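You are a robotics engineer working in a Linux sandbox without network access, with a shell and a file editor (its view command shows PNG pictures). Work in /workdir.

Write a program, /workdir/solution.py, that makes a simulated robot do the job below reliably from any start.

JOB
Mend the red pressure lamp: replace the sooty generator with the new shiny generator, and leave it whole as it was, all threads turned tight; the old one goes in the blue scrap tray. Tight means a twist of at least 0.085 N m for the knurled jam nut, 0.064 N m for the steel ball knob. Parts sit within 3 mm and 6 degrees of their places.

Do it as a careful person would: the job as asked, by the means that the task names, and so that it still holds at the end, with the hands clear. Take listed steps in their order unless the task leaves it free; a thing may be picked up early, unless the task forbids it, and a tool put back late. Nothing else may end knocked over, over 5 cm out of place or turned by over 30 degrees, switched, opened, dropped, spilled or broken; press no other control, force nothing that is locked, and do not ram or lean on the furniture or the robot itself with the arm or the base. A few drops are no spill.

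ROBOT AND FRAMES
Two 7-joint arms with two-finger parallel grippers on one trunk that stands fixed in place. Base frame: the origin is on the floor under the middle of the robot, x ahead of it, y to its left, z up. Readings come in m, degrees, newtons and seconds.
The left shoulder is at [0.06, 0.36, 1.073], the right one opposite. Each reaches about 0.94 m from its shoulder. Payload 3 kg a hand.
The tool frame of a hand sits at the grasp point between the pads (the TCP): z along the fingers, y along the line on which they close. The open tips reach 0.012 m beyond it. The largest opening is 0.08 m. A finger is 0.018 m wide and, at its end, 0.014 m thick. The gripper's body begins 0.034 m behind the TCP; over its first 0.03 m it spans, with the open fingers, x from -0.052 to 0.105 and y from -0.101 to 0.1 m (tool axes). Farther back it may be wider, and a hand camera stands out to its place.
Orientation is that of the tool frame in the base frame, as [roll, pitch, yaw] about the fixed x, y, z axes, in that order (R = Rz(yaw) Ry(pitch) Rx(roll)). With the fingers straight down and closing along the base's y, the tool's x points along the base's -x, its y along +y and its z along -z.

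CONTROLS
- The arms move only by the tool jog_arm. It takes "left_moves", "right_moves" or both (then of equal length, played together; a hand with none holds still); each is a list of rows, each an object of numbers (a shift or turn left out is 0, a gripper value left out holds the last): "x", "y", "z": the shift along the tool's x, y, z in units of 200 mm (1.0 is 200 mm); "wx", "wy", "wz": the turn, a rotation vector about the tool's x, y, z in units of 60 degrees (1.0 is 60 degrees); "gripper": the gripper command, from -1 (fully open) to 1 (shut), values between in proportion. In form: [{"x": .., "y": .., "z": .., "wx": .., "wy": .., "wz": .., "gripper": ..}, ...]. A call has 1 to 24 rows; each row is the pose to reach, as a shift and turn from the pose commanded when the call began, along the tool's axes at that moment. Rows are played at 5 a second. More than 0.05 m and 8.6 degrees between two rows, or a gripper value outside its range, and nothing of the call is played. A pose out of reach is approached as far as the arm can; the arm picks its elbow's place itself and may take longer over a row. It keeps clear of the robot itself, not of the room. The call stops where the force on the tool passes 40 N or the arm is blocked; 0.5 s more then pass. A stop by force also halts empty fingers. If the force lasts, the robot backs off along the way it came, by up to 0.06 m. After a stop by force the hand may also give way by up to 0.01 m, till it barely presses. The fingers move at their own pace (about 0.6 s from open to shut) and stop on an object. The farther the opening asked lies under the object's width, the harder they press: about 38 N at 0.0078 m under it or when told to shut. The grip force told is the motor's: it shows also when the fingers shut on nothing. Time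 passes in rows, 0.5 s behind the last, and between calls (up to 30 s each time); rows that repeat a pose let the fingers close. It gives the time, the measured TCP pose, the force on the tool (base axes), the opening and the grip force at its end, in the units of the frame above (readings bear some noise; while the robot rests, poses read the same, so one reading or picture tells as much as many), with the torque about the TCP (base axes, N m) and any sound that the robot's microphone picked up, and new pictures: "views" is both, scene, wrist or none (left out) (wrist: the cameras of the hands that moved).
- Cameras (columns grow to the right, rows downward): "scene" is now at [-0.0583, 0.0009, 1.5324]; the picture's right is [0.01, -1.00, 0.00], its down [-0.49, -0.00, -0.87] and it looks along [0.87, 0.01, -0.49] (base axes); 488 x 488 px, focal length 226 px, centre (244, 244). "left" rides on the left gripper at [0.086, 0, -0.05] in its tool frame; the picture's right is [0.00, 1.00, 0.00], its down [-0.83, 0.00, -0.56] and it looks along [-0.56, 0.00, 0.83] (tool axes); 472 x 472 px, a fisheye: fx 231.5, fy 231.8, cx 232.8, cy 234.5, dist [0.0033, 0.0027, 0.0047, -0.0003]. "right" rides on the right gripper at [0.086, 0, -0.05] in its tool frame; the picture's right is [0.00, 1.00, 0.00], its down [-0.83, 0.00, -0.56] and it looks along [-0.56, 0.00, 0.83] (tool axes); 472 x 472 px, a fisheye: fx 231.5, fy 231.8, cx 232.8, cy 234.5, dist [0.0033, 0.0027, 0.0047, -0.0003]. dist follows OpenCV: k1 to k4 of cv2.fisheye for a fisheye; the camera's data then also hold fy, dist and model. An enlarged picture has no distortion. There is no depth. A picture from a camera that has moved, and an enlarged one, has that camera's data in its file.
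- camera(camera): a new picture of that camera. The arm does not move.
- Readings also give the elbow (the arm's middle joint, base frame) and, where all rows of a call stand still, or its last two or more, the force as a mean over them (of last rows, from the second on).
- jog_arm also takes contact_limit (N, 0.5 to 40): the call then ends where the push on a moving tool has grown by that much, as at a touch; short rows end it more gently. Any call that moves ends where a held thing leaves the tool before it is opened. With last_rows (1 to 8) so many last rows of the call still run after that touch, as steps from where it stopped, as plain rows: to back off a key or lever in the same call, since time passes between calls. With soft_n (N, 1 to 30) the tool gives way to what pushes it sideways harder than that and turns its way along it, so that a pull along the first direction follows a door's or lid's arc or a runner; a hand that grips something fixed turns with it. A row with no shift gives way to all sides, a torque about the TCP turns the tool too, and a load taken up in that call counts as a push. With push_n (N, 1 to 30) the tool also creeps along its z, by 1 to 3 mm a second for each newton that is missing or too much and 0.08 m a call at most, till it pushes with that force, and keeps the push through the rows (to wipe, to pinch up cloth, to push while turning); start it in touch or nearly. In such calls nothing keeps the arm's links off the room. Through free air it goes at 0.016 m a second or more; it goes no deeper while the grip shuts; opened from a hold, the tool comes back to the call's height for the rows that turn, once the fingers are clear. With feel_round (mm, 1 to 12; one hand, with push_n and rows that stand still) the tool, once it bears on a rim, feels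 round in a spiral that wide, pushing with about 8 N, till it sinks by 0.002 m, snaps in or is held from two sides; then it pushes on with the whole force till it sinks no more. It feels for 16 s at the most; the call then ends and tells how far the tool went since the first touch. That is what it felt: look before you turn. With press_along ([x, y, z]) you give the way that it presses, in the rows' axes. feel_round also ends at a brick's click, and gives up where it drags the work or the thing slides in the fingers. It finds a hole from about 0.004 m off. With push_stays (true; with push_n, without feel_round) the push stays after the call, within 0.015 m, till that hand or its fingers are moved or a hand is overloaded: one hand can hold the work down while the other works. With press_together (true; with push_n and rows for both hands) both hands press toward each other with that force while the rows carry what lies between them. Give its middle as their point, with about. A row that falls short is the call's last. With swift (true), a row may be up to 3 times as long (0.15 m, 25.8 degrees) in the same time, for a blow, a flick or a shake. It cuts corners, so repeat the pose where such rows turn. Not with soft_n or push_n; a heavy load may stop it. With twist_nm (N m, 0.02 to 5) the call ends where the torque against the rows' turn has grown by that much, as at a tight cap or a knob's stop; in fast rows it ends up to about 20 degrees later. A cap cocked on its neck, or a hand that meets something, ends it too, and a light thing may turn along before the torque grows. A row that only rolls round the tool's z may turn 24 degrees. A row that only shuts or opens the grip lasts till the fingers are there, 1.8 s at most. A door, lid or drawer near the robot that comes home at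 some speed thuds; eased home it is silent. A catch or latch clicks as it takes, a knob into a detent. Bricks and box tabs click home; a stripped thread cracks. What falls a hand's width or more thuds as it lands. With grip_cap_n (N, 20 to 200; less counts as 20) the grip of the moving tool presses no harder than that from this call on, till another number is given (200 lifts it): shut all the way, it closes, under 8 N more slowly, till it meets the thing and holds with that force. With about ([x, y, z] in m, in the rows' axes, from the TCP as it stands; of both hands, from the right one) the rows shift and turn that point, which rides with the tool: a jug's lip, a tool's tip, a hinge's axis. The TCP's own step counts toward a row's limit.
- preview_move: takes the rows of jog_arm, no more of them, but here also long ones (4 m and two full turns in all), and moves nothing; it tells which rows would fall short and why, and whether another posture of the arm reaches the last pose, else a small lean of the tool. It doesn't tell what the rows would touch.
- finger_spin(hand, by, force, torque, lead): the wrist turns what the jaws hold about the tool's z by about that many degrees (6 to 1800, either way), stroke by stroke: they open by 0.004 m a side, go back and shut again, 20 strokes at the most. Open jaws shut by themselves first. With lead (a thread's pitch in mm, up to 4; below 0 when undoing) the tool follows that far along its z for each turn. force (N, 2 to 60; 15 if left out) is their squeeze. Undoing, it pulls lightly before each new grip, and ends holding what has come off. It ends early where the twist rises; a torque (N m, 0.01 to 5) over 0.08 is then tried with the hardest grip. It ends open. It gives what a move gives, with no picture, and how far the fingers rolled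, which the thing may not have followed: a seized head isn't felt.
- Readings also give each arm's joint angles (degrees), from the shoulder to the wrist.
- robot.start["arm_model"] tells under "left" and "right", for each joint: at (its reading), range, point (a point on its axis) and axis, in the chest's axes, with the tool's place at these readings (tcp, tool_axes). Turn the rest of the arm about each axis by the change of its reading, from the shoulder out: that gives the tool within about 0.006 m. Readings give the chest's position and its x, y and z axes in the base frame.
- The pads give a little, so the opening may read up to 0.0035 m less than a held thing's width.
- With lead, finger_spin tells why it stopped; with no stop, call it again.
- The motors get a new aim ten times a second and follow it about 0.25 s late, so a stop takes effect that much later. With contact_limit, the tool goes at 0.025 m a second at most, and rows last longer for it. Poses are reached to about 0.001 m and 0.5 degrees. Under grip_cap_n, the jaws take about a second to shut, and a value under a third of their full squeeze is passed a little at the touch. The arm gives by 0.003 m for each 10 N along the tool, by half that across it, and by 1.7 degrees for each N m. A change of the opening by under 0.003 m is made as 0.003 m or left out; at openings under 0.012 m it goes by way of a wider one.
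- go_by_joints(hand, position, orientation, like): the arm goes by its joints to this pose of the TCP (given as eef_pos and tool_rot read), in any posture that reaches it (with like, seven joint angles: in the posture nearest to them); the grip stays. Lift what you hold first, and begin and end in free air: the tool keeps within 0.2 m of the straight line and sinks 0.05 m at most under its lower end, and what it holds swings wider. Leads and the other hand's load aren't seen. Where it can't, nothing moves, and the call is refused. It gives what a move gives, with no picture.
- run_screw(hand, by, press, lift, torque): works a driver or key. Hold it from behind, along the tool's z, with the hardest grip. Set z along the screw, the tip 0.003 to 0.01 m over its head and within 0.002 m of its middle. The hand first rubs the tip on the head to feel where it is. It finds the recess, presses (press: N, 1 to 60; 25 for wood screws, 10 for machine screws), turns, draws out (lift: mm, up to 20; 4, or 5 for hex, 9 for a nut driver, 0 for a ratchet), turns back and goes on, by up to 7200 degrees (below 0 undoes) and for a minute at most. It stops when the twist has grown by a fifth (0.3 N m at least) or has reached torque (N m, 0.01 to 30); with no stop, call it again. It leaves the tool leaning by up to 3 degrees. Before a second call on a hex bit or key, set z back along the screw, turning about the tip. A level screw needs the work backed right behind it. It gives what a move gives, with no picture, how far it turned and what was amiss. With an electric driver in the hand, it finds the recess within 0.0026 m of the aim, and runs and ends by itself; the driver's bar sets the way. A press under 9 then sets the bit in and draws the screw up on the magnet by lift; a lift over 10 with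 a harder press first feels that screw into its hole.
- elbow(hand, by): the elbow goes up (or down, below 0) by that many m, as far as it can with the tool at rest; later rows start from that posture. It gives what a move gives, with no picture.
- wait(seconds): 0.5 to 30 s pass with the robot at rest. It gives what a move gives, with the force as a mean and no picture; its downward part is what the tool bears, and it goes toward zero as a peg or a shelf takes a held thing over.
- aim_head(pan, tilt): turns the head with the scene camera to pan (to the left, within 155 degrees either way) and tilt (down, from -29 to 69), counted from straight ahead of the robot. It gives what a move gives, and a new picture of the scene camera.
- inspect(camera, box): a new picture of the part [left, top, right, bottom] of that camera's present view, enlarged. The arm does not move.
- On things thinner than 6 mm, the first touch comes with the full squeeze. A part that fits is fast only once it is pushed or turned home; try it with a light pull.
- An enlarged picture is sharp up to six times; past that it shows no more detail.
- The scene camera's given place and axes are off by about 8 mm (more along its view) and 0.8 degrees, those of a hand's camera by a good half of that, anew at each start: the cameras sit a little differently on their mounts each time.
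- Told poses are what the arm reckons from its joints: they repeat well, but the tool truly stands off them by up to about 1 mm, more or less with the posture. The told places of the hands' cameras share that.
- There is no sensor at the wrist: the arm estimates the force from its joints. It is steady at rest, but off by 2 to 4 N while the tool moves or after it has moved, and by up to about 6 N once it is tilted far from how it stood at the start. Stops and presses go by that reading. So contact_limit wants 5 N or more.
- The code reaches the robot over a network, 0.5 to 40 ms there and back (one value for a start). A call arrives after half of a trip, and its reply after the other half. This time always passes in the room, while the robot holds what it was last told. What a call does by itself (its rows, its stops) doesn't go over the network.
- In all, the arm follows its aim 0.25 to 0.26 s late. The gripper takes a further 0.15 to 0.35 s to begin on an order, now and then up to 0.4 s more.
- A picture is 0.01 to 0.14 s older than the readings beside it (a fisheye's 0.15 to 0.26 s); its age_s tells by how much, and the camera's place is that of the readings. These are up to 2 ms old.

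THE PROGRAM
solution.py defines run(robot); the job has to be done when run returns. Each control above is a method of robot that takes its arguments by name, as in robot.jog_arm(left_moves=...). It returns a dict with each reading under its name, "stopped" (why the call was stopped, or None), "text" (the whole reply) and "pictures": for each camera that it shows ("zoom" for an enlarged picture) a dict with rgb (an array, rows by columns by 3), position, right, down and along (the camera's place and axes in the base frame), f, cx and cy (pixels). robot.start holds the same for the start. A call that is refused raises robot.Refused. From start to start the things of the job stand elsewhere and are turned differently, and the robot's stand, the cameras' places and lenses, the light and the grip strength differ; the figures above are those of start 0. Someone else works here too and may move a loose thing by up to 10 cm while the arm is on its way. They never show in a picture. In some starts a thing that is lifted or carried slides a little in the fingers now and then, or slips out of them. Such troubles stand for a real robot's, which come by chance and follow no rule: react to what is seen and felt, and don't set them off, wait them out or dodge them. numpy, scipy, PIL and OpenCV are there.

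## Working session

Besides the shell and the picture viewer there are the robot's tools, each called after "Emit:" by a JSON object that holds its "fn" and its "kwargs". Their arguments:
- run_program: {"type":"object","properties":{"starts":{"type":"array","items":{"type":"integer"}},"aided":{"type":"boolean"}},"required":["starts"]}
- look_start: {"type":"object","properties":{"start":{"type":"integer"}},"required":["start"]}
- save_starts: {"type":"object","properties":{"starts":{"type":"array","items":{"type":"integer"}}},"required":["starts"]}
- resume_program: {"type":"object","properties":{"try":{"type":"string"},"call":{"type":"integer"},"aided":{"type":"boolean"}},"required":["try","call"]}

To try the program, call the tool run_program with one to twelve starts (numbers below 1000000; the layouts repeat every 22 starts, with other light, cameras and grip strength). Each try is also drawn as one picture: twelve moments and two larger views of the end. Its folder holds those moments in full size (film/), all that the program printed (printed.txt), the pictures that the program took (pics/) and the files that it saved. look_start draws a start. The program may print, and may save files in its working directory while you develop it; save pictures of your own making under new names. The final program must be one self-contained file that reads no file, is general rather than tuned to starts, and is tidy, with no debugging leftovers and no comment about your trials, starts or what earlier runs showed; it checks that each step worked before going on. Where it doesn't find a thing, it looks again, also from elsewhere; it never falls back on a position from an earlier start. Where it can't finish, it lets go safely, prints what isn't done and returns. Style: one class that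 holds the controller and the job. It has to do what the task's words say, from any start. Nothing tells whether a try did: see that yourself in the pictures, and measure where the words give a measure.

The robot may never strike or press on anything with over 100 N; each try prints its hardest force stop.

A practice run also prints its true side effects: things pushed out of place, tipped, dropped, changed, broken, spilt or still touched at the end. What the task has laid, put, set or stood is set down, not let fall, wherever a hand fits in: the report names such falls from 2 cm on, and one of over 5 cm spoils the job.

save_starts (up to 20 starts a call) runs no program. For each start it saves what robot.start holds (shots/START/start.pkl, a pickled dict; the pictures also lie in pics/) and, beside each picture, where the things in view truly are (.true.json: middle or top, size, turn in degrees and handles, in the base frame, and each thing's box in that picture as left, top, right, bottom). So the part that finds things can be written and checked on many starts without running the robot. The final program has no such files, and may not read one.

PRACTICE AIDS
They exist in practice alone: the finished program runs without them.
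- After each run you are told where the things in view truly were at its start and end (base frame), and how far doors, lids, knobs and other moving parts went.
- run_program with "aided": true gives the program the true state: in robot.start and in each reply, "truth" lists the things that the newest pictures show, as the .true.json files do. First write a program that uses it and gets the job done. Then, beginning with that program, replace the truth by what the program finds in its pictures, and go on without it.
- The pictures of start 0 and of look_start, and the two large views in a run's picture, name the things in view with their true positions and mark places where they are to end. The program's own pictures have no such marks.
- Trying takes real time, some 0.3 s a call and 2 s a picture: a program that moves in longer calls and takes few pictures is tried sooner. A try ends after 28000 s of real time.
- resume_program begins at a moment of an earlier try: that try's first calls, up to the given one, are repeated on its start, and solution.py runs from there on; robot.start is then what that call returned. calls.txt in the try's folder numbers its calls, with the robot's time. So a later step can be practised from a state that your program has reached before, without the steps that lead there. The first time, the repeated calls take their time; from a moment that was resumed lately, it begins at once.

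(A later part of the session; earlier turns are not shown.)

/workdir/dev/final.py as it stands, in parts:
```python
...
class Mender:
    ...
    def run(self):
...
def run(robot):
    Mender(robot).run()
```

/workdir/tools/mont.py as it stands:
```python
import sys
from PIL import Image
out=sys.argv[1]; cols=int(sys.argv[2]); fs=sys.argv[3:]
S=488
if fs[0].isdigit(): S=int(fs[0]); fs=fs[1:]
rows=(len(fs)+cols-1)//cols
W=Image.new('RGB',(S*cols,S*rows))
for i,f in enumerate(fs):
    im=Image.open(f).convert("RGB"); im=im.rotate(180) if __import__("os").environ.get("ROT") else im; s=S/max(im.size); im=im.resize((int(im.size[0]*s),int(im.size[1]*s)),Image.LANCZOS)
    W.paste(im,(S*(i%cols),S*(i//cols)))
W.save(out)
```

View /tmp/m.png

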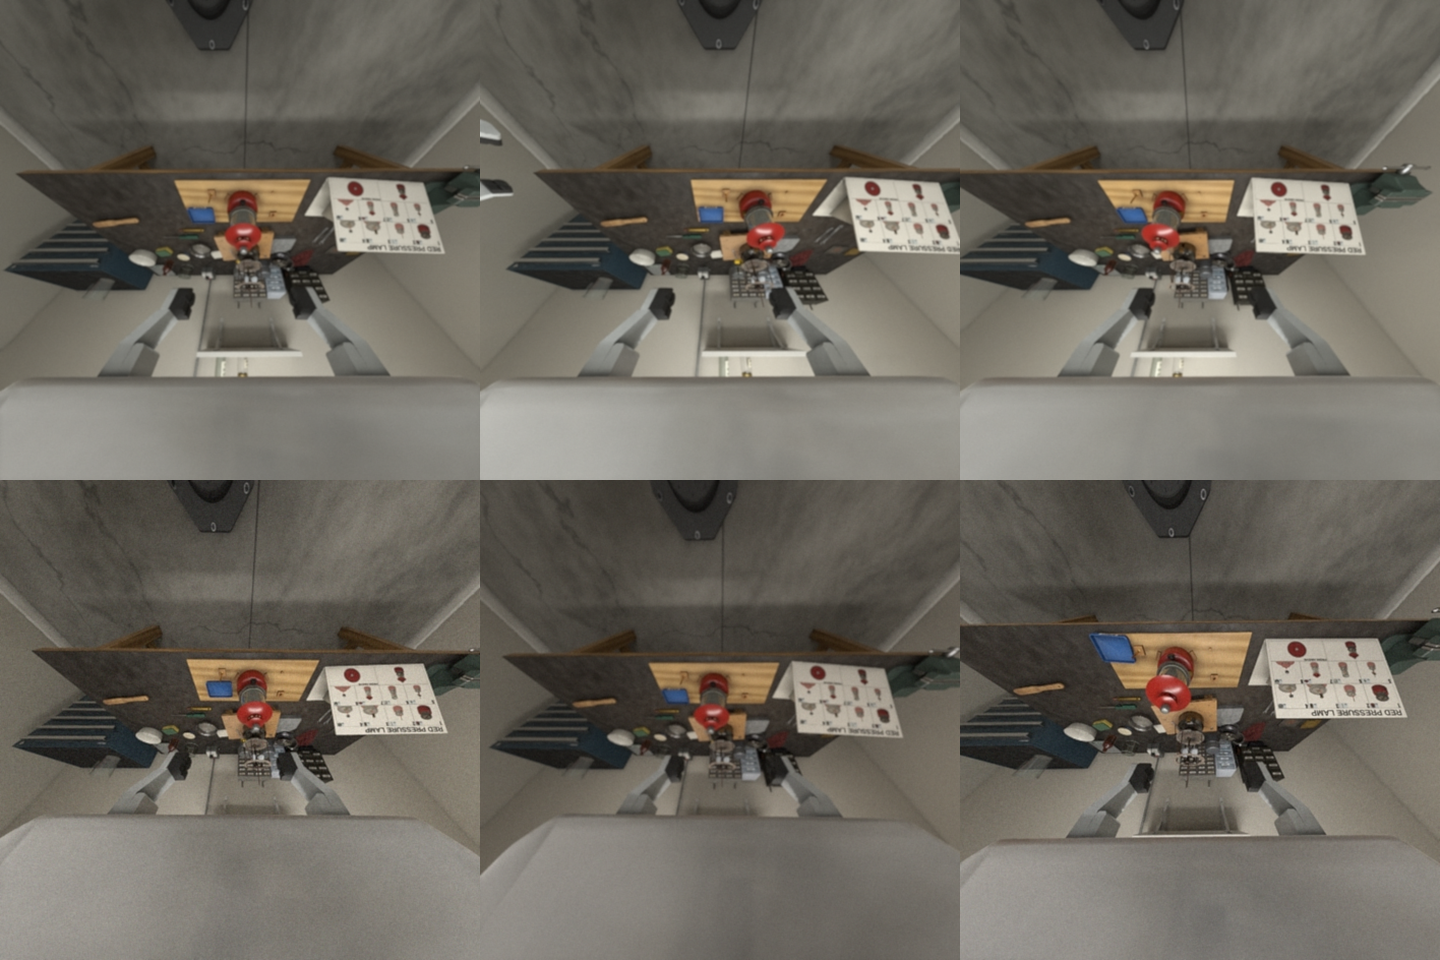

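```bash
cd /workdir; cat runs/041_start0/pics/004_zoom.json | cut -c1-600; python3 -c "
from PIL import Image; print(Image.open('runs/041_start0/pics/004_zoom.png').size)"; grep -n "=====\|see" runs/041_start6/log.txt | cut -c1-170 | head -150
```

```text
{"position": [0.4543, 0.149, 1.3262], "right": [0.0026, 1.0, 0.0032], "down": [0.6549, -0.0041, 0.7557], "along": [0.7557, 0.0001, -0.6549], "f": 110.0, "cx": 235.8, "cy": 235.8, "age_s": 0.188}
(472, 472)
1:===== find the lamp call 0 cpu 0
5:   see 7 pic 2 hood  [659.3, 63.4, 1040.7] sup 0.69 moved [-2.2, 8.5, 0.8]  err [4.3, 3.4, 2.7] true yaw 0.0 tilt 0
7:   see 10 pic 3 hood  [658.6, 56.9, 1041.9] sup 0.77 moved [-0.7, -6.5, 1.2]  err [3.6, -3.1, 3.9] true yaw 0.0 tilt 0
9:   see 13 pic 4 hood  [659.9, 57.2, 1040.7] sup 0.72 moved [0.9, -2.9, -0.6]  err [4.9, -2.8, 2.7] true yaw 0.0 tilt 0
11:   see 16 pic 5 hood  [652.2, 55.1, 1040.8] sup 0.69 moved [-7.0, -4.1, -0.2]  err [-2.8, -4.9, 2.8] true yaw 0.0 tilt 0
13:   see 19 pic 6 hood  [649.2, 62.4, 1036.7] sup 0.74 moved [-8.3, 4.3, -4.4]  err [-5.8, 2.4, -1.3] true yaw 0.0 tilt 0
15:   see 22 pic 7 hood  [650.0, 56.1, 1036.5] sup 0.75 moved [-5.9, -2.9, -3.6]  err [-5.0, -3.9, -1.5] true yaw 0.0 tilt 0
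17:   see 25 pic 8 hood  [648.3, 59.6, 1038.5] sup 0.75 moved [-6.6, 1.1, -1.1]  err [-6.7, -0.4, 0.5] true yaw 0.0 tilt 0
18:   see 25 pic 8 board  [-0.9, -1.4, 0.0] sup 0.90 moved [-0.9, -1.4, 0.0] yaw -0.1 err [0.2, -1.6, -0.1] true yaw 0.0 tilt 0
19:===== take off the knob call 25 cpu 3
22:   see 29 pic 9 knob  [-0.0, 0.4, 260.0] sup 0.62 moved [-0.0, 0.4, 0.0]  err [0.0, 0.2, -0.1] true yaw 0.0 tilt 0
32:   see 40 pic 10 knob held [-1.2, 1.7, 291.3] sup 0.37 moved [-1.1, 1.2, 0.2]  err [-1.2, 0.6, -0.8] true yaw 68.0 tilt 0
33:   see 40 pic 10 knob held [-0.3, 0.6, 292.0] sup 0.38 moved [-0.2, 0.0, 7.8]  err [-0.3, -0.6, -0.2] true yaw 68.0 tilt 0
36:   see 44 pic 11 knob held [-87.7, 105.6, 25.7] sup 0.38 moved [0.2, -0.4, 0.3]  err [0.3, -0.5, -0.4] true yaw -77.0 tilt 1
37:   see 44 pic 11 knob held [-87.7, 106.2, 26.2] sup 0.47 moved [0.2, 0.1, 7.8]  err [0.3, 0.0, 0.1] true yaw -77.0 tilt 1
43:   see 51 pic 12 knob  [-88.0, 105.1, 0.0] sup 0.48 moved [-0.2, -0.0, 0.0]  err [0.0, -0.0, -0.1] true yaw -76.0 tilt 0
44:===== take off the hood call 51 cpu 4
48:   see 56 pic 13 hood  [-0.1, 0.2, 206.0] sup 0.86 moved [-0.1, 0.2, 0.0]  err [-0.0, 0.1, -0.1] true yaw 0.0 tilt 0
55:   see 64 pic 14 hood held [0.1, 0.8, 291.2] sup 0.79 moved [0.6, 0.3, 0.4]  err [0.1, -0.4, 0.1] true yaw 0.0 tilt 0
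56:   see 64 pic 14 hood held [0.0, 1.0, 291.5] sup 0.78 moved [0.5, 0.5, 7.7]  err [0.0, -0.2, 0.4] true yaw 0.0 tilt 0
59:   see 68 pic 15 hood held [-47.2, 220.9, 25.6] sup 0.87 moved [-0.1, 0.1, 0.2]  err [-0.2, -0.2, 0.4] true yaw -25.0 tilt 0
60:   see 68 pic 15 hood held [-47.2, 221.0, 25.7] sup 0.87 moved [-0.1, 0.1, 7.4]  err [-0.2, -0.2, 0.6] true yaw -25.0 tilt 0
66:   see 75 pic 16 hood  [-45.9, 220.4, 0.0] sup 0.91 moved [0.7, 0.3, 0.0]  err [0.1, 0.2, -0.1] true yaw -25.0 tilt 0
67:===== see how the lamp is turned call 75 cpu 4
71:   see 80 pic 17 burner  [-0.1, 0.2, 113.0] sup 0.75 moved [-0.1, 0.2, 0.0] yaw 0.2 err [0.2, 0.0, -0.1] true yaw 0.0 tilt 0
72:===== take off the globe call 80 cpu 5
76:   see 85 pic 18 globe  [-0.0, 0.5, 113.0] sup 0.82 moved [-0.0, 0.5, 0.0]  err [-0.0, 0.3, -0.1] true yaw 0.0 tilt 0
83:   see 93 pic 19 globe held [1.2, 2.0, 291.6] sup 0.88 moved [0.9, 1.0, 0.5]  err [0.2, -0.2, 0.4] true yaw 3.0 tilt 1
84:   see 93 pic 19 globe held [1.6, 0.8, 290.4] sup 0.80 moved [1.3, -0.3, 6.4]  err [0.6, -1.4, -0.7] true yaw 3.0 tilt 1
87:   see 97 pic 20 globe held [56.3, 158.8, 40.0] sup 0.90 moved [-0.0, 0.3, 0.2]  err [0.3, -0.3, 0.9] true yaw -7.0 tilt 0
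88:   see 97 pic 20 globe held [56.3, 158.8, 40.1] sup 0.90 moved [-0.1, 0.3, 7.3]  err [0.3, -0.3, 1.0] true yaw -7.0 tilt 0
89:   see 98 pic 21 block  [55.3, 159.7, 0.0] sup 0.86 moved [-0.0, -0.2, 0.0] 
95:   see 105 pic 22 globe  [54.9, 159.5, 0.0] sup 0.93 moved [-0.4, -0.2, 0.0]  err [-0.1, 0.3, -0.1] true yaw -8.0 tilt 0
96:===== pull the burner call 105 cpu 5
100:   see 110 pic 23 burner  [0.2, 0.4, 113.0] sup 0.78 moved [0.3, 0.2, 0.0] yaw 0.1 err [0.5, 0.2, -0.1] true yaw 0.0 tilt 0
117:   see 127 pic 24 burner held [1.2, 0.4, 140.4] sup 0.62 moved [-0.4, -0.0, -0.1] yaw 0.4 err [0.5, 0.2, -0.7] true yaw 0.0 tilt 0
118:   see 127 pic 24 burner held [1.9, 0.3, 139.7] sup 0.65 moved [0.3, -0.1, 6.2] yaw 0.2 err [1.2, 0.1, -1.4] true yaw 0.0 tilt 0
122:   see 132 pic 25 burner held [55.7, 158.9, 53.2] sup 0.72 moved [0.1, -0.1, 0.0] yaw -0.7 err [1.0, -0.0, 0.0] true yaw -1.0 tilt 0
123:   see 132 pic 25 burner held [55.8, 158.9, 53.1] sup 0.73 moved [0.2, -0.1, 6.9] yaw -0.7 err [1.1, -0.0, -0.0] true yaw -1.0 tilt 0
124:   see 133 pic 26 block  [55.1, 160.3, 0.0] sup 0.96 moved [-0.1, 0.6, 0.0] 
130:   see 140 pic 27 burner  [54.9, 160.8, 3.0] sup 0.73 moved [-0.2, 0.5, 0.0] yaw -0.5 err [0.2, -0.2, -0.1] true yaw -1.0 tilt 0
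131:===== take off the cup call 140 cpu 7
135:   see 145 pic 28 gallery  [-0.4, 0.2, 0.0] sup 0.79 moved [-0.4, 0.2, 0.0]  err [0.6, 0.1, -0.1] true yaw 0.0 tilt 0
137:   see 148 pic 29 cup  [-27.0, 0.4, 146.0] sup 0.55 moved [0.3, 0.3, 0.0]  err [-0.0, 0.2, -0.1] true yaw 0.0 tilt 0
144:   see 156 pic 30 cup held [-27.2, 0.0, 217.4] sup 0.91 moved [-0.2, -0.1, -0.4]  err [-0.1, -0.2, 0.3] true yaw 0.0 tilt 0
145:   see 156 pic 30 cup held [-26.6, -0.0, 217.1] sup 0.92 moved [0.3, -0.1, 6.2]  err [0.4, -0.2, -0.1] true yaw 0.0 tilt 0
148:   see 160 pic 31 cup held [28.0, 0.5, 139.4] sup 0.82 moved [0.3, 0.1, -0.2]  err [0.1, 0.3, 0.3] true yaw 25.0 tilt 0
149:   see 160 pic 31 cup held [28.4, 0.6, 139.2] sup 0.85 moved [0.6, 0.3, 6.6]  err [0.4, 0.5, 0.0] true yaw 25.0 tilt 0
155:   see 167 pic 32 cup  [28.3, 0.5, 115.0] sup 0.78 moved [0.7, 0.2, 0.0]  err [0.4, 0.3, -0.1] true yaw 25.0 tilt 0
156:===== unscrew the jam nut call 167 cpu 8
161:   see 173 pic 33 nut  [-26.8, 0.3, 116.0] sup 0.76 moved [0.2, 0.4, 0.0]  err [0.2, 0.2, -0.1] true yaw 0.0 tilt 0
253:   see 266 pic 34 gallery  [-0.4, 3.8, 0.0] sup 0.70 moved [-0.0, 3.6, 0.0]  err [0.6, -0.3, -0.1] true yaw 8.0 tilt 0
259:   see 273 pic 35 nut held [-27.3, 1.4, 218.3] sup 0.79 moved [-0.5, 0.3, -0.1]  err [-0.3, 0.2, 1.1] true yaw 152.0 tilt 0
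260:   see 273 pic 35 nut held [-27.4, 1.1, 217.1] sup 0.80 moved [-0.6, -0.0, 5.8]  err [-0.4, -0.1, 0.0] true yaw 152.0 tilt 0
263:   see 277 pic 36 nut held [9.9, -26.7, 139.2] sup 0.74 moved [0.0, -0.0, -0.1]  err [-0.1, 0.1, 1.0] true yaw 158.0 tilt 0
264:   see 277 pic 36 nut held [9.8, -27.1, 138.1] sup 0.74 moved [-0.0, -0.3, 5.9]  err [-0.2, -0.2, 0.0] true yaw 158.0 tilt 0
270:   see 284 pic 37 nut  [8.4, -27.7, 115.0] sup 0.80 moved [-0.4, -0.5, 0.0]  err [-0.6, 0.1, -0.1] true yaw 159.0 tilt 0
271:===== scrap the sooty generator call 284 cpu 9
297:===== fit the new generator call 312 cpu 9
300:   see 316 pic 41 new generator  [-59.8, -134.9, 4.0] sup 0.66 moved [0.4, -0.0, 0.0]  err [0.2, -0.1, -0.1] true yaw 0.0 tilt 0
307:   see 324 pic 42 new generator held [-60.4, -135.0, 180.4] sup 0.59 moved [-0.1, -0.3, -0.2]  err [0.6, -0.2, -0.7] true yaw 0.0 tilt 0
308:   see 324 pic 42 new generator held [-60.3, -134.8, 180.3] sup 0.60 moved [-0.0, -0.1, 6.7]  err [0.7, 0.0, -0.8] true yaw 0.0 tilt 0
311:   see 328 pic 43 new generator held [-26.7, 0.0, 148.8] sup 0.67 moved [0.1, -0.0, -0.0]  err [0.3, -0.2, -0.4] true yaw 8.0 tilt 0
312:   see 328 pic 43 new generator held [-26.7, 0.0, 148.8] sup 0.66 moved [0.1, -0.0, 7.0]  err [0.3, -0.1, -0.4] true yaw 8.0 tilt 0
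313:   see 329 pic 44 stub  [-27.2, -0.1, 0.0] sup 0.81 moved [-0.3, -0.4, 0.0]  err [0.6, -0.5, -0.1] true yaw 8.0 tilt 0
319:   see 336 pic 45 new generator  [-26.7, 0.3, 116.0] sup 0.66 moved [0.4, 0.4, 0.0]  err [0.3, 0.1, -0.1] true yaw 8.0 tilt 0
320:===== tighten the jam nut call 336 cpu 10
325:   see 342 pic 46 nut  [8.6, -27.8, 115.0] sup 0.84 moved [0.2, -0.1, 0.0]  err [-0.3, 0.1, -0.1] true yaw 159.0 tilt 0
332:   see 350 pic 47 nut held [8.6, -26.8, 218.2] sup 0.73 moved [-0.6, 0.3, 0.0]  err [-0.4, -0.0, 0.1] true yaw 159.0 tilt 1
333:   see 350 pic 47 nut held [8.5, -26.8, 218.2] sup 0.73 moved [-0.6, 0.3, 7.0]  err [-0.4, -0.0, 0.1] true yaw 159.0 tilt 1
336:   see 354 pic 48 nut held [-28.1, -0.1, 209.0] sup 0.75 moved [0.0, 0.0, 0.0]  err [-0.1, -0.3, -0.1] true yaw 152.0 tilt 0
337:   see 354 pic 48 nut held [-28.1, -0.1, 209.0] sup 0.75 moved [0.0, 0.0, 7.0]  err [-0.1, -0.3, -0.2] true yaw 152.0 tilt 0
338:   see 355 pic 49 gallery  [-0.3, 3.9, 0.0] sup 0.67 moved [0.1, 0.1, 0.0]  err [0.7, -0.3, -0.1] true yaw 8.0 tilt 0
343:   see 361 pic 50 gallery  [-0.8, 4.3, 0.0] sup 0.71 moved [-0.5, 0.4, 0.0]  err [0.2, 0.2, -0.1] true yaw 8.0 tilt 0
348:   see 367 pic 51 gallery  [-0.2, 3.4, 0.0] sup 0.71 moved [0.7, -0.9, 0.0]  err [0.9, 0.3, -0.1] true yaw 8.0 tilt 0
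353:   see 373 pic 52 gallery  [0.3, 3.2, 0.0] sup 0.71 moved [0.4, -0.3, 0.0]  err [1.3, -0.0, -0.1] true yaw 7.0 tilt 0
358:   see 379 pic 53 gallery  [-0.5, 3.2, 0.0] sup 0.70 moved [-0.8, 0.1, 0.0]  err [0.5, 0.1, -0.1] true yaw 6.0 tilt 0
363:   see 385 pic 54 gallery  [-0.3, 2.9, 0.0] sup 0.69 moved [0.2, -0.4, 0.0]  err [0.7, -0.3, -0.1] true yaw 6.0 tilt 0
368:   see 391 pic 55 gallery  [-2.2, 2.1, 0.0] sup 0.70 moved [-1.9, -0.8, 0.0]  err [0.8, -0.1, -0.1] true yaw 7.0 tilt 0
373:   see 397 pic 56 gallery  [-2.8, 2.0, 0.0] sup 0.71 moved [-0.5, -0.0, 0.0]  err [0.3, -0.1, -0.1] true yaw 5.0 tilt 0
378:   see 403 pic 57 gallery  [-3.0, 0.8, 0.0] sup 0.69 moved [-0.3, -1.2, 0.0]  err [-0.0, -0.3, -0.1] true yaw 4.0 tilt 0
383:   see 409 pic 58 gallery  [-2.6, 1.3, 0.0] sup 0.70 moved [0.4, 0.4, 0.0]  err [0.4, 0.1, -0.1] true yaw 2.0 tilt 0
388:   see 415 pic 59 gallery  [-0.4, 1.0, 0.0] sup 0.70 moved [2.2, -0.3, 0.0]  err [0.6, -0.2, -0.1] true yaw 2.0 tilt 0
393:   see 421 pic 60 gallery  [-0.3, 0.7, 0.0] sup 0.74 moved [0.1, -0.3, 0.0]  err [0.8, -0.5, -0.1] true yaw 2.0 tilt 0
398:   see 427 pic 61 gallery  [-0.6, 0.7, 0.0] sup 0.71 moved [-0.3, 0.1, 0.0]  err [0.4, -0.5, -0.1] true yaw 1.0 tilt 0
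403:   see 433 pic 62 gallery  [-0.1, 0.3, 0.0] sup 0.71 moved [0.5, -0.4, 0.0]  err [0.9, 0.1, -0.1] true yaw 1.0 tilt 0
408:   see 439 pic 63 gallery  [-0.3, 0.1, 0.0] sup 0.71 moved [-0.3, -0.2, 0.0]  err [0.7, -0.1, -0.1] true yaw 1.0 tilt 0
413:   see 445 pic 64 gallery  [-0.9, -0.1, 0.0] sup 0.69 moved [-0.6, -0.2, 0.0]  err [0.1, -0.3, -0.1] true yaw 0.0 tilt 0
418:   see 451 pic 65 gallery  [-0.6, -0.9, 0.0] sup 0.70 moved [0.3, -0.8, 0.0]  err [0.4, -0.0, -0.1] true yaw 0.0 tilt 0
423:   see 457 pic 66 gallery  [-2.2, -2.0, 0.0] sup 0.73 moved [-1.6, -1.1, 0.0]  err [0.8, -0.2, -0.1] true yaw -2.0 tilt 0
427:   see 462 pic 67 gallery  [-1.0, -1.8, 0.0] sup 0.74 moved [1.2, 0.2, 0.0]  err [1.0, 0.1, -0.1] true yaw -1.0 tilt 0
429:   see 465 pic 68 gallery  [-1.0, -1.8, 0.0] sup 0.75 moved [0.1, -0.0, 0.0]  err [1.1, 0.0, -0.1] true yaw -1.0 tilt 0
431:   see 468 pic 69 gallery  [-1.4, -0.4, 0.0] sup 0.75 moved [-0.4, 1.4, 0.0]  err [0.6, 0.5, -0.1] true yaw -3.0 tilt 0
436:   see 474 pic 70 gallery  [-0.1, -1.2, 0.0] sup 0.72 moved [1.3, -0.8, 0.0]  err [0.9, 0.6, -0.1] true yaw -2.0 tilt 0
438:   see 477 pic 71 gallery  [0.3, -1.5, 0.0] sup 0.72 moved [0.4, -0.3, 0.0]  err [1.3, 0.3, -0.1] true yaw -2.0 tilt 0
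440:   see 480 pic 72 gallery  [0.2, -1.8, 0.0] sup 0.71 moved [-0.0, -0.3, 0.0]  err [1.3, -0.0, -0.1] true yaw -2.0 tilt 0
445:   see 486 pic 73 gallery  [-0.2, -1.5, 0.0] sup 0.72 moved [-0.5, 0.3, 0.0]  err [0.8, 0.3, -0.1] true yaw -2.0 tilt 0
447:   see 489 pic 74 gallery  [-0.5, -1.6, 0.0] sup 0.75 moved [-0.3, -0.1, 0.0]  err [0.5, 0.3, -0.1] true yaw -2.0 tilt 0
449:   see 492 pic 75 gallery  [-0.7, -1.5, 0.0] sup 0.71 moved [-0.2, 0.1, 0.0]  err [0.3, 0.3, -0.1] true yaw -3.0 tilt 0
454:   see 498 pic 76 gallery  [-0.3, -1.6, 0.0] sup 0.72 moved [0.4, -0.1, 0.0]  err [0.7, 0.2, -0.1] true yaw -2.0 tilt 0
457:   see 502 pic 77 gallery  [-0.3, -1.7, 0.0] sup 0.74 moved [0.1, -0.1, 0.0]  err [0.8, 0.1, -0.1] true yaw -2.0 tilt 0
459:   see 505 pic 78 gallery  [-0.0, -2.0, 0.0] sup 0.73 moved [0.2, -0.2, 0.0]  err [1.0, -0.1, -0.1] true yaw -3.0 tilt 0
467:   see 514 pic 79 nut  [-27.8, -0.9, 116.0] sup 0.71 moved [-0.7, -0.9, 0.0]  err [0.2, -0.1, -0.1] true yaw 142.0 tilt 0
468:   see 515 pic 80 gallery  [-0.8, -2.0, 0.0] sup 0.84 moved [-0.8, -0.0, 0.0]  err [0.2, -0.1, -0.1] true yaw -3.0 tilt 0
472:===== fit the cup call 518 cpu 13
475:   see 522 pic 81 cup  [25.3, -3.2, 115.0] sup 0.79 moved [-1.8, -0.2, 0.0]  err [0.4, -0.4, -0.1] true yaw 23.0 tilt 0
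482:   see 530 pic 82 cup held [25.4, -3.5, 217.3] sup 0.91 moved [-0.4, -0.7, -0.5]  err [-0.6, 0.3, 0.2] true yaw 22.0 tilt 1
483:   see 530 pic 82 cup held [26.0, -3.3, 217.0] sup 0.93 moved [0.1, -0.5, 6.2]  err [-0.0, 0.5, -0.2] true yaw 22.0 tilt 1
486:   see 534 pic 83 cup held [-26.8, -1.3, 208.1] sup 0.91 moved [0.2, -0.0, -0.1]  err [0.2, -0.5, 0.0] true yaw -3.0 tilt 1
487:   see 534 pic 83 cup held [-26.6, -1.3, 208.0] sup 0.92 moved [0.5, -0.0, 6.8]  err [0.4, -0.5, -0.1] true yaw -3.0 tilt 1
488:   see 535 pic 84 gallery  [-1.3, -2.2, 0.0] sup 0.77 moved [-0.4, -0.2, 0.0]  err [-0.3, -0.4, -0.1] true yaw -3.0 tilt 0
494:   see 542 pic 85 cup  [-28.0, -1.2, 146.0] sup 0.66 moved [0.2, -0.0, 0.0]  err [0.0, -0.4, -0.1] true yaw -3.0 tilt 0
495:===== fit the burner call 542 cpu 14
499:   see 547 pic 86 burner  [54.8, 160.7, 3.0] sup 0.73 moved [-0.1, -0.1, 0.0] yaw -0.6 err [0.1, -0.3, -0.1] true yaw -1.0 tilt 0
506:   see 555 pic 87 burner held [54.2, 160.2, 140.7] sup 0.69 moved [0.0, -0.1, -0.1] yaw -0.7 err [0.5, -0.7, 0.5] true yaw -1.0 tilt 1
507:   see 555 pic 87 burner held [54.8, 160.2, 139.9] sup 0.74 moved [0.7, -0.1, 6.1] yaw -0.4 err [1.1, -0.7, -0.3] true yaw -1.0 tilt 1
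511:   see 560 pic 88 burner held [-2.0, -2.5, 140.3] sup 0.51 moved [-0.0, -0.2, -0.0] yaw -2.1 err [0.4, -0.3, 0.2] true yaw -2.0 tilt 0
512:   see 560 pic 88 burner held [-1.7, -2.5, 139.9] sup 0.51 moved [0.2, -0.2, 6.5] yaw -2.0 err [0.6, -0.2, -0.3] true yaw -2.0 tilt 0
513:   see 561 pic 89 gallery  [-1.2, -2.4, 0.0] sup 0.69 moved [0.1, -0.2, 0.0]  err [-0.2, -0.6, -0.1] true yaw -3.0 tilt 0
523:   see 571 pic 90 burner  [-0.7, -2.1, 113.0] sup 0.72 moved [0.6, 0.3, 0.0] yaw -2.2 err [0.7, 0.2, -0.1] true yaw -2.0 tilt 0
524:===== fit the globe call 571 cpu 16
527:   see 575 pic 91 globe  [55.1, 159.4, 0.0] sup 0.92 moved [0.2, -0.0, 0.0]  err [0.1, 0.2, -0.1] true yaw -8.0 tilt 0
534:   see 583 pic 92 globe held [56.3, 161.3, 290.3] sup 0.92 moved [1.0, 2.0, 0.1]  err [0.3, 0.2, 0.2] true yaw -5.0 tilt 0
535:   see 583 pic 92 globe held [56.3, 161.4, 290.3] sup 0.92 moved [1.0, 2.0, 7.1]  err [0.3, 0.2, 0.2] true yaw -5.0 tilt 0
538:   see 587 pic 93 globe held [-1.0, -1.6, 152.7] sup 0.82 moved [0.0, 0.1, 0.1]  err [-0.0, 0.3, -0.4] true yaw 2.0 tilt 0
539:   see 587 pic 93 globe held [-1.0, -1.6, 152.7] sup 0.82 moved [-0.0, 0.1, 7.2]  err [-0.0, 0.3, -0.4] true yaw 2.0 tilt 0
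540:   see 588 pic 94 gallery  [-0.5, -2.0, 0.0] sup 0.58 moved [0.7, 0.4, 0.0]  err [0.5, -0.2, -0.1] true yaw -3.0 tilt 0
546:   see 595 pic 95 globe  [-0.6, -1.7, 113.0] sup 0.83 moved [-0.1, 0.4, 0.0]  err [0.5, 0.2, -0.1] true yaw 2.0 tilt 0
547:===== fit the hood call 595 cpu 16
551:   see 600 pic 96 hood  [-46.1, 220.5, 0.0] sup 0.89 moved [-0.2, 0.1, 0.0]  err [-0.1, 0.3, -0.1] true yaw -25.0 tilt 0
558:   see 608 pic 97 hood held [-46.6, 219.6, 290.8] sup 0.72 moved [0.5, -0.2, 0.3]  err [0.5, -0.6, 0.7] true yaw -24.0 tilt 1
559:   see 608 pic 97 hood held [-46.8, 219.5, 290.2] sup 0.75 moved [0.2, -0.3, 6.7]  err [0.2, -0.7, 0.0] true yaw -24.0 tilt 1
562:   see 612 pic 98 hood held [-1.2, -0.6, 235.9] sup 0.81 moved [-0.1, 0.1, 0.4]  err [-0.1, 0.2, 0.7] true yaw -2.0 tilt 1
563:   see 612 pic 98 hood held [-1.2, -0.6, 236.1] sup 0.80 moved [-0.2, 0.1, 7.6]  err [-0.2, 0.2, 1.0] true yaw -2.0 tilt 1
569:   see 619 pic 99 hood  [0.6, -2.0, 206.0] sup 0.88 moved [0.6, -0.3, 0.0]  err [-0.3, -0.1, -0.1] true yaw -2.0 tilt 0
573:===== tighten the knob call 622 cpu 17
576:   see 626 pic 100 knob  [-87.8, 105.2, 0.0] sup 0.46 moved [0.2, 0.1, 0.0]  err [0.2, 0.0, -0.1] true yaw -76.0 tilt 0
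583:   see 634 pic 101 knob held [-88.0, 106.3, 290.6] sup 0.54 moved [0.3, 0.4, 0.1]  err [-0.0, 0.1, 0.5] true yaw -76.0 tilt 1
584:   see 634 pic 101 knob held [-87.9, 106.3, 290.6] sup 0.55 moved [0.5, 0.4, 7.1]  err [0.2, 0.1, 0.5] true yaw -76.0 tilt 1
587:   see 638 pic 102 knob held [-0.1, -2.3, 280.2] sup 0.38 moved [-0.2, -0.1, 0.0]  err [-0.1, -0.5, 0.1] true yaw -1.0 tilt 0
588:   see 638 pic 102 knob held [0.2, -1.8, 280.2] sup 0.42 moved [0.1, 0.4, 7.0]  err [0.2, 0.0, 0.0] true yaw -1.0 tilt 0
589:   see 639 pic 103 stud  [-0.7, -2.3, 0.0] sup 0.84 moved [-0.7, -0.6, 0.0]  err [0.7, 0.0, -0.1] true yaw -2.0 tilt 0
597:   see 648 pic 104 knob  [-0.7, -2.2, 260.0] sup 0.53 moved [-0.0, 0.1, 0.0]  err [0.3, -0.3, -0.1] true yaw 5.0 tilt 0
```

```bash
cd /workdir; awk '/===== tighten the jam/{f=1} f' runs/041_start18/log.txt | cut -c1-190 | head -70
```

```text
===== tighten the jam nut call 339 cpu 10
340 692.6 jog_ l 2  [-26.8, -0.7, 289.7] 69 F [0, 0, 0] op 22.4 0 q [27, 31, -9, 67, 4, 82, 87] 
341 698.1 jog_ l 24  [7.1, -25.6, 290.0] -96 F [0, -1, -1] op 31.4 0 q [33, 51, -3, 40, -37, 97, -63] 
342 699.3 jog_ l 3  [10.8, -26.6, 290.8] -110 F [-1, 0, -1] op 31.4 0 q [34, 52, -4, 40, -41, 96, -80] 
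343 700.5 jog_ l 3  [10.1, -26.7, 207.9] -110 F [-1, -1, -1] op 31.4 0 q [34, 51, -3, 52, -41, 89, -73] 
   see 345 pic 47 nut  [10.2, -27.0, 115.0] sup 0.85 moved [-0.2, -0.1, 0.0]  err [0.2, -0.3, -0.2] true yaw 157.0 tilt 0
346 702.3 jog_ l 1  [10.5, -27.4, 186.7] -110 F [-1, 1, 0] op 31.4 0 q [34, 51, -3, 55, -42, 86, -71] 
347 704.8 jog_ l 2 {'contact_limit': 7} [10.0, -27.0, 138.6] -110 F [-2, 0, 0] op 31.4 0 q [34, 53, -3, 58, -42, 83, -68] 
348 705.5 jog_ l 1  [9.9, -27.1, 137.5] -110 F [-2, 0, 0] op 31.4 0 q [34, 53, -3, 58, -42, 83, -68] 
349 707.3 jog_ l 1 {'grip_cap_n': 30} [9.9, -27.0, 137.3] -110 F [-2, 0, 0] op 20.5 25 q [34, 53, -3, 58, -42, 82, -68] 
350 709.0 jog_ l 6 {'contact_limit': 12} [10.6, -26.9, 167.0] -110 F [-2, 0, -1] op 20.5 25 q [34, 52, -3, 56, -42, 85, -70] 
351 710.5 jog_ l 5  [9.4, -27.3, 241.0] -110 F [-1, -1, 0] op 8.3 0 q [34, 50, -4, 49, -41, 92, -76] STOP stopped in row 5 (left hand): the held thing left the tool; the commanded pose is no
   !! 351 stopped in row 5 (left hand): the held thing left the tool; the commanded pose is now the measured one
TROUBLE RuntimeError('the nut slipped out of the fingers')
353 713.7 jog_ l 1  [9.8, -26.6, 208.0] -110 F [-1, 0, 0] op 30.7 0 q [34, 50, -3, 53, -41, 88, -73] 
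   see 355 pic 48 nut  [16.0, -27.7, 115.0] sup 0.17 moved [5.8, -0.7, 0.0]  err [43.0, 92.1, 118.8] true yaw 56.0 tilt 90
356 715.9 jog_ l 3  [9.8, -27.0, 299.2] -110 F [-1, 0, -1] op 30.7 0 q [35, 50, -4, 41, -41, 96, -80] 
357 717.6 jog_ l 6  [-79.8, -57.0, 299.9] -150 F [0, 0, 1] op 30.7 0 q [26, 15, 7, 95, -34, 59, -103] 
358 718.3 jog_ l 1  [-79.9, -57.6, 300.8] -149 F [-1, 0, 2] op 30.7 0 q [26, 16, 7, 94, -33, 60, -102] 
   see 360 pic 49 nut  [17.9, -34.2, 115.0] sup 0.16 moved [7.7, -7.2, 0.0]  err [44.9, 85.5, 118.8] true yaw 56.0 tilt 90
   see 361 pic 50 nut  [14.9, 16.0, 0.0] sup 0.68 moved [4.8, 43.0, 0.0]  err [42.0, 135.7, 3.8] true yaw 56.0 tilt 90
   see 362 pic 51 nut  [-21.4, -113.7, 0.0] sup 0.24 moved [2.1, -4.2, 0.0]  err [5.6, 6.1, 3.8] true yaw 56.0 tilt 90
   see 363 pic 52 nut  [-21.5, -113.7, 0.0] sup 0.25 moved [1.0, 0.5, 0.0]  err [5.6, 6.0, 3.8] true yaw 56.0 tilt 90
   see 364 pic 53 nut  [22.6, 3.3, 115.0] sup 0.50 moved [22.2, -0.9, 0.0]  err [49.7, 123.0, 118.8] true yaw 56.0 tilt 90
365 722.8 jog_ l 10  [-9.5, -147.0, 299.4] -98 F [-1, 0, 1] op 30.7 0 q [37, 49, 1, 41, -30, 84, -56] 
366 723.9 jog_ l 3  [-9.4, -147.0, 301.2] -99 F [-1, 0, 1] op 30.7 0 q [37, 49, 1, 40, -30, 84, -56] 
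   see 368 pic 54 nut  [16.6, -34.8, 115.0] sup 0.23 moved [6.4, -7.8, 0.0]  err [43.6, 84.9, 118.8] true yaw 56.0 tilt 90
   see 369 pic 55 nut  [12.5, 36.5, 0.0] sup 0.58 moved [2.3, 63.5, 0.0]  err [39.5, 156.2, 3.8] true yaw 56.0 tilt 90
   see 370 pic 56 nut  [-24.7, -113.7, 0.0] sup 0.32 moved [-0.1, 0.1, 0.0]  err [2.3, 6.0, 3.8] true yaw 56.0 tilt 90
   see 371 pic 57 nut  [-54.0, -138.8, 0.0] sup 0.34 moved [0.5, 0.6, 0.0]  err [-27.0, -19.0, 3.8] true yaw 56.0 tilt 90
   see 372 pic 58 nut  [24.5, 1.6, 115.0] sup 0.42 moved [24.1, -2.6, 0.0]  err [51.6, 121.4, 118.8] true yaw 56.0 tilt 90
373 728.0 jog_ l 5  [10.3, -48.1, 299.1] -75 F [-1, -1, 1] op 30.7 0 q [19, 46, 9, 42, -7, 88, -50] 
374 728.9 jog_ l 1  [9.9, -46.5, 300.2] -75 F [-1, -1, 1] op 30.7 0 q [19, 45, 9, 43, -7, 88, -50] 
   see 376 pic 59 nut  [4.4, -25.7, 115.0] sup 0.08 moved [-5.8, 1.4, 0.0]  err [31.4, 94.1, 118.8] true yaw 56.0 tilt 90
   see 377 pic 60 nut  [8.1, -11.1, 0.0] sup 0.71 moved [-2.1, 16.0, 0.0]  err [35.1, 108.7, 3.8] true yaw 56.0 tilt 90
   see 378 pic 61 nut  [-21.8, -105.6, 0.0] sup 0.23 moved [0.2, -0.0, 0.0]  err [5.2, 14.1, 3.8] true yaw 56.0 tilt 90
   see 379 pic 62 nut  [-22.1, -106.4, 0.0] sup 0.23 moved [0.3, 5.5, 0.0]  err [5.0, 13.3, 3.8] true yaw 56.0 tilt 90
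   see 380 pic 63 nut  [-21.8, -115.0, 0.0] sup 0.21 moved [5.1, 6.0, 0.0]  err [5.2, 4.7, 3.8] true yaw 56.0 tilt 90
   see 381 pic 64 nut  [23.2, 9.1, 115.0] sup 0.50 moved [22.8, 4.9, 0.0]  err [50.2, 128.9, 118.8] true yaw 56.0 tilt 90
   see 382 pic 65 nut  [1.4, 4.6, 115.0] sup 0.38 moved [2.1, -3.4, 0.0]  err [28.4, 124.3, 118.8] true yaw 56.0 tilt 90
   see 383 pic 66 nut  [1.4, 4.5, 115.0] sup 0.36 moved [6.2, -1.4, 0.0]  err [28.4, 124.2, 118.8] true yaw 56.0 tilt 90
   see 384 pic 67 nut  [-1.3, 3.2, 115.0] sup 0.35 moved [-2.9, 0.3, 0.0]  err [25.7, 123.0, 118.8] true yaw 56.0 tilt 90
385 733.8 jog_ l 10  [10.3, -27.5, 300.6] 0 F [0, 0, 2] op 30.7 0 q [22, 46, 0, 41, 0, 92, 22] 
386 734.6 jog_ l 1  [10.0, -27.2, 299.6] 0 F [0, 1, 1] op 30.7 0 q [21, 45, 0, 43, 0, 90, 21] 
   see 388 pic 68 nut  [4.7, -34.7, 115.0] sup 0.16 moved [-5.5, -7.7, 0.0]  err [31.7, 85.1, 118.8] true yaw 56.0 tilt 90
   see 389 pic 69 nut  [38.8, 15.7, 0.0] sup 0.54 moved [28.6, 42.8, 0.0]  err [65.8, 135.5, 3.8] true yaw 56.0 tilt 90
   see 390 pic 70 nut  [-50.3, 62.4, 0.0] sup 0.28 moved [3.3, 6.1, 0.0]  err [-23.3, 182.1, 3.8] true yaw 56.0 tilt 90
   see 391 pic 71 nut  [-67.0, -133.4, 0.0] sup 0.32 moved [0.5, -0.3, 0.0]  err [-40.0, -13.7, 3.8] true yaw 56.0 tilt 90
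   see 392 pic 72 nut  [-60.7, -130.7, 0.0] sup 0.23 moved [-7.3, 1.8, 0.0]  err [-33.6, -10.9, 3.8] true yaw 56.0 tilt 90
   see 393 pic 73 nut  [-9.9, 1.0, 115.0] sup 0.48 moved [-10.3, -3.2, 0.0]  err [17.2, 120.8, 118.8] true yaw 56.0 tilt 90
   see 394 pic 74 nut  [-6.7, 3.1, 115.0] sup 0.43 moved [3.2, 2.1, 0.0]  err [20.3, 122.9, 118.8] true yaw 56.0 tilt 90
   see 395 pic 75 nut  [-6.5, 3.3, 115.0] sup 0.42 moved [0.3, 0.4, 0.0]  err [20.5, 123.0, 118.8] true yaw 56.0 tilt 90
   see 396 pic 76 nut  [-6.7, 3.1, 115.0] sup 0.44 moved [1.8, 5.6, 0.0]  err [20.3, 122.9, 118.8] true yaw 56.0 tilt 90
TROUBLE RuntimeError('the nut is nowhere to be seen')
397 741.2 jog_ l 19  [11.0, -27.0, 290.0] -110 F [-1, 0, 0] op 30.7 0 q [35, 53, -5, 38, -40, 97, -81] 
398 742.6 jog_ l 3  [9.9, -26.6, 208.2] -110 F [-1, -1, 0] op 30.7 0 q [34, 50, -4, 54, -41, 88, -73] 
   see 400 pic 77 nut  [5.9, -30.0, 115.0] sup 0.17 moved [-4.3, -3.0, 0.0]  err [32.9, 89.8, 118.8] true yaw 56.0 tilt 90
401 744.9 jog_ l 3  [9.8, -27.2, 300.6] -110 F [-1, 0, 1] op 30.7 0 q [35, 52, -5, 38, -40, 97, -80] 
402 746.8 jog_ l 6  [-80.2, -56.7, 299.8] -150 F [-1, 0, 1] op 30.7 0 q [27, 15, 6, 95, -33, 59, -103] 
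403 747.5 jog_ l 1  [-78.9, -56.7, 299.4] -150 F [-1, 0, 1] op 30.7 0 q [27, 16, 6, 94, -33, 60, -104] 
   see 405 pic 78 nut  [3.2, -22.8, 115.0] sup 0.16 moved [-7.0, 4.3, 0.0]  err [30.2, 97.0, 118.8] true yaw 56.0 tilt 90
   see 406 pic 79 nut  [13.0, 15.5, 0.0] sup 0.69 moved [2.8, 42.5, 0.0]  err [40.0, 135.2, 3.8] true yaw 56.0 tilt 90
   see 407 pic 80 nut  [-20.2, -117.3, 0.0] sup 0.22 moved [2.9, -8.1, 0.0]  err [6.8, 2.5, 3.8] true yaw 56.0 tilt 90
   see 408 pic 81 nut  [-21.1, -114.0, 0.0] sup 0.26 moved [0.9, -0.1, 0.0]  err [5.9, 5.7, 3.8] true yaw 56.0 tilt 90
   see 409 pic 82 nut  [-54.0, -138.9, 0.0] sup 0.28 moved [0.0, -3.2, 0.0]  err [-27.0, -19.1, 3.8] true yaw 56.0 tilt 90
   see 410 pic 83 nut  [-2.9, -0.6, 115.0] sup 0.53 moved [-3.3, -4.8, 0.0]  err [24.1, 119.2, 118.8] true yaw 56.0 tilt 90
411 752.8 jog_ l 10  [-9.2, -147.0, 300.3] -98 F [-1, 0, 1] op 30.7 0 q [37, 49, 0, 41, -29, 83, -56] 
412 753.9 jog_ l 3  [-9.6, -146.8, 300.7] -99 F [-1, 0, 1] op 30.7 0 q [37, 49, 0, 40, -29, 84, -56] 
   see 414 pic 84 nut  [18.5, -34.2, 115.0] sup 0.21 moved [8.3, -7.1, 0.0]  err [45.5, 85.6, 118.8] true yaw 56.0 tilt 90
   see 415 pic 85 nut  [12.8, 36.1, 0.0] sup 0.59 moved [2.6, 63.1, 0.0]  err [39.8, 155.8, 3.8] true yaw 56.0 tilt 90
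```

```bash
cd /workdir; cat > tools/pics.py <<'EOF'
# pics.py run_folder cols size n n n  (call numbers of inspect calls)
import sys,subprocess
d,cols,size=sys.argv[1:4]
subprocess.run(['python3','/workdir/tools/mont.py','/tmp/m.png',cols,size]+['%s/pics/%03d_zoom.png'%(d,int(n)) for n in sys.argv[4:]])
EOF
ls runs/041_start18/pics | sed -n 95,110p; python3 tools/pics.py runs/041_start18 3 472 361 362 369 370 377 389
```

```text
360_zoom.json
360_zoom.png
367_zoom.json
367_zoom.png
374_zoom.json
374_zoom.png
384_zoom.json
384_zoom.png
389_zoom.json
389_zoom.png
390_zoom.json
390_zoom.png
391_zoom.json
391_zoom.png
392_zoom.json
392_zoom.pngTraceback (most recent call last):
  File "/workdir/tools/mont.py", line 9, in <module>
    im=Image.open(f).convert("RGB"); im=im.rotate(180) if __import__("os").environ.get("ROT") else im; s=S/max(im.size); im=im.resize((int(im.size[0]*s),int(im.size[1]*s)),Image.LANCZOS)
       ~~~~~~~~~~^^^
    fp = builtins.open(filename, "rb")
FileNotFoundError: [Errno 2] No such file or directory: 'runs/041_start18/pics/361_zoom.png'
```

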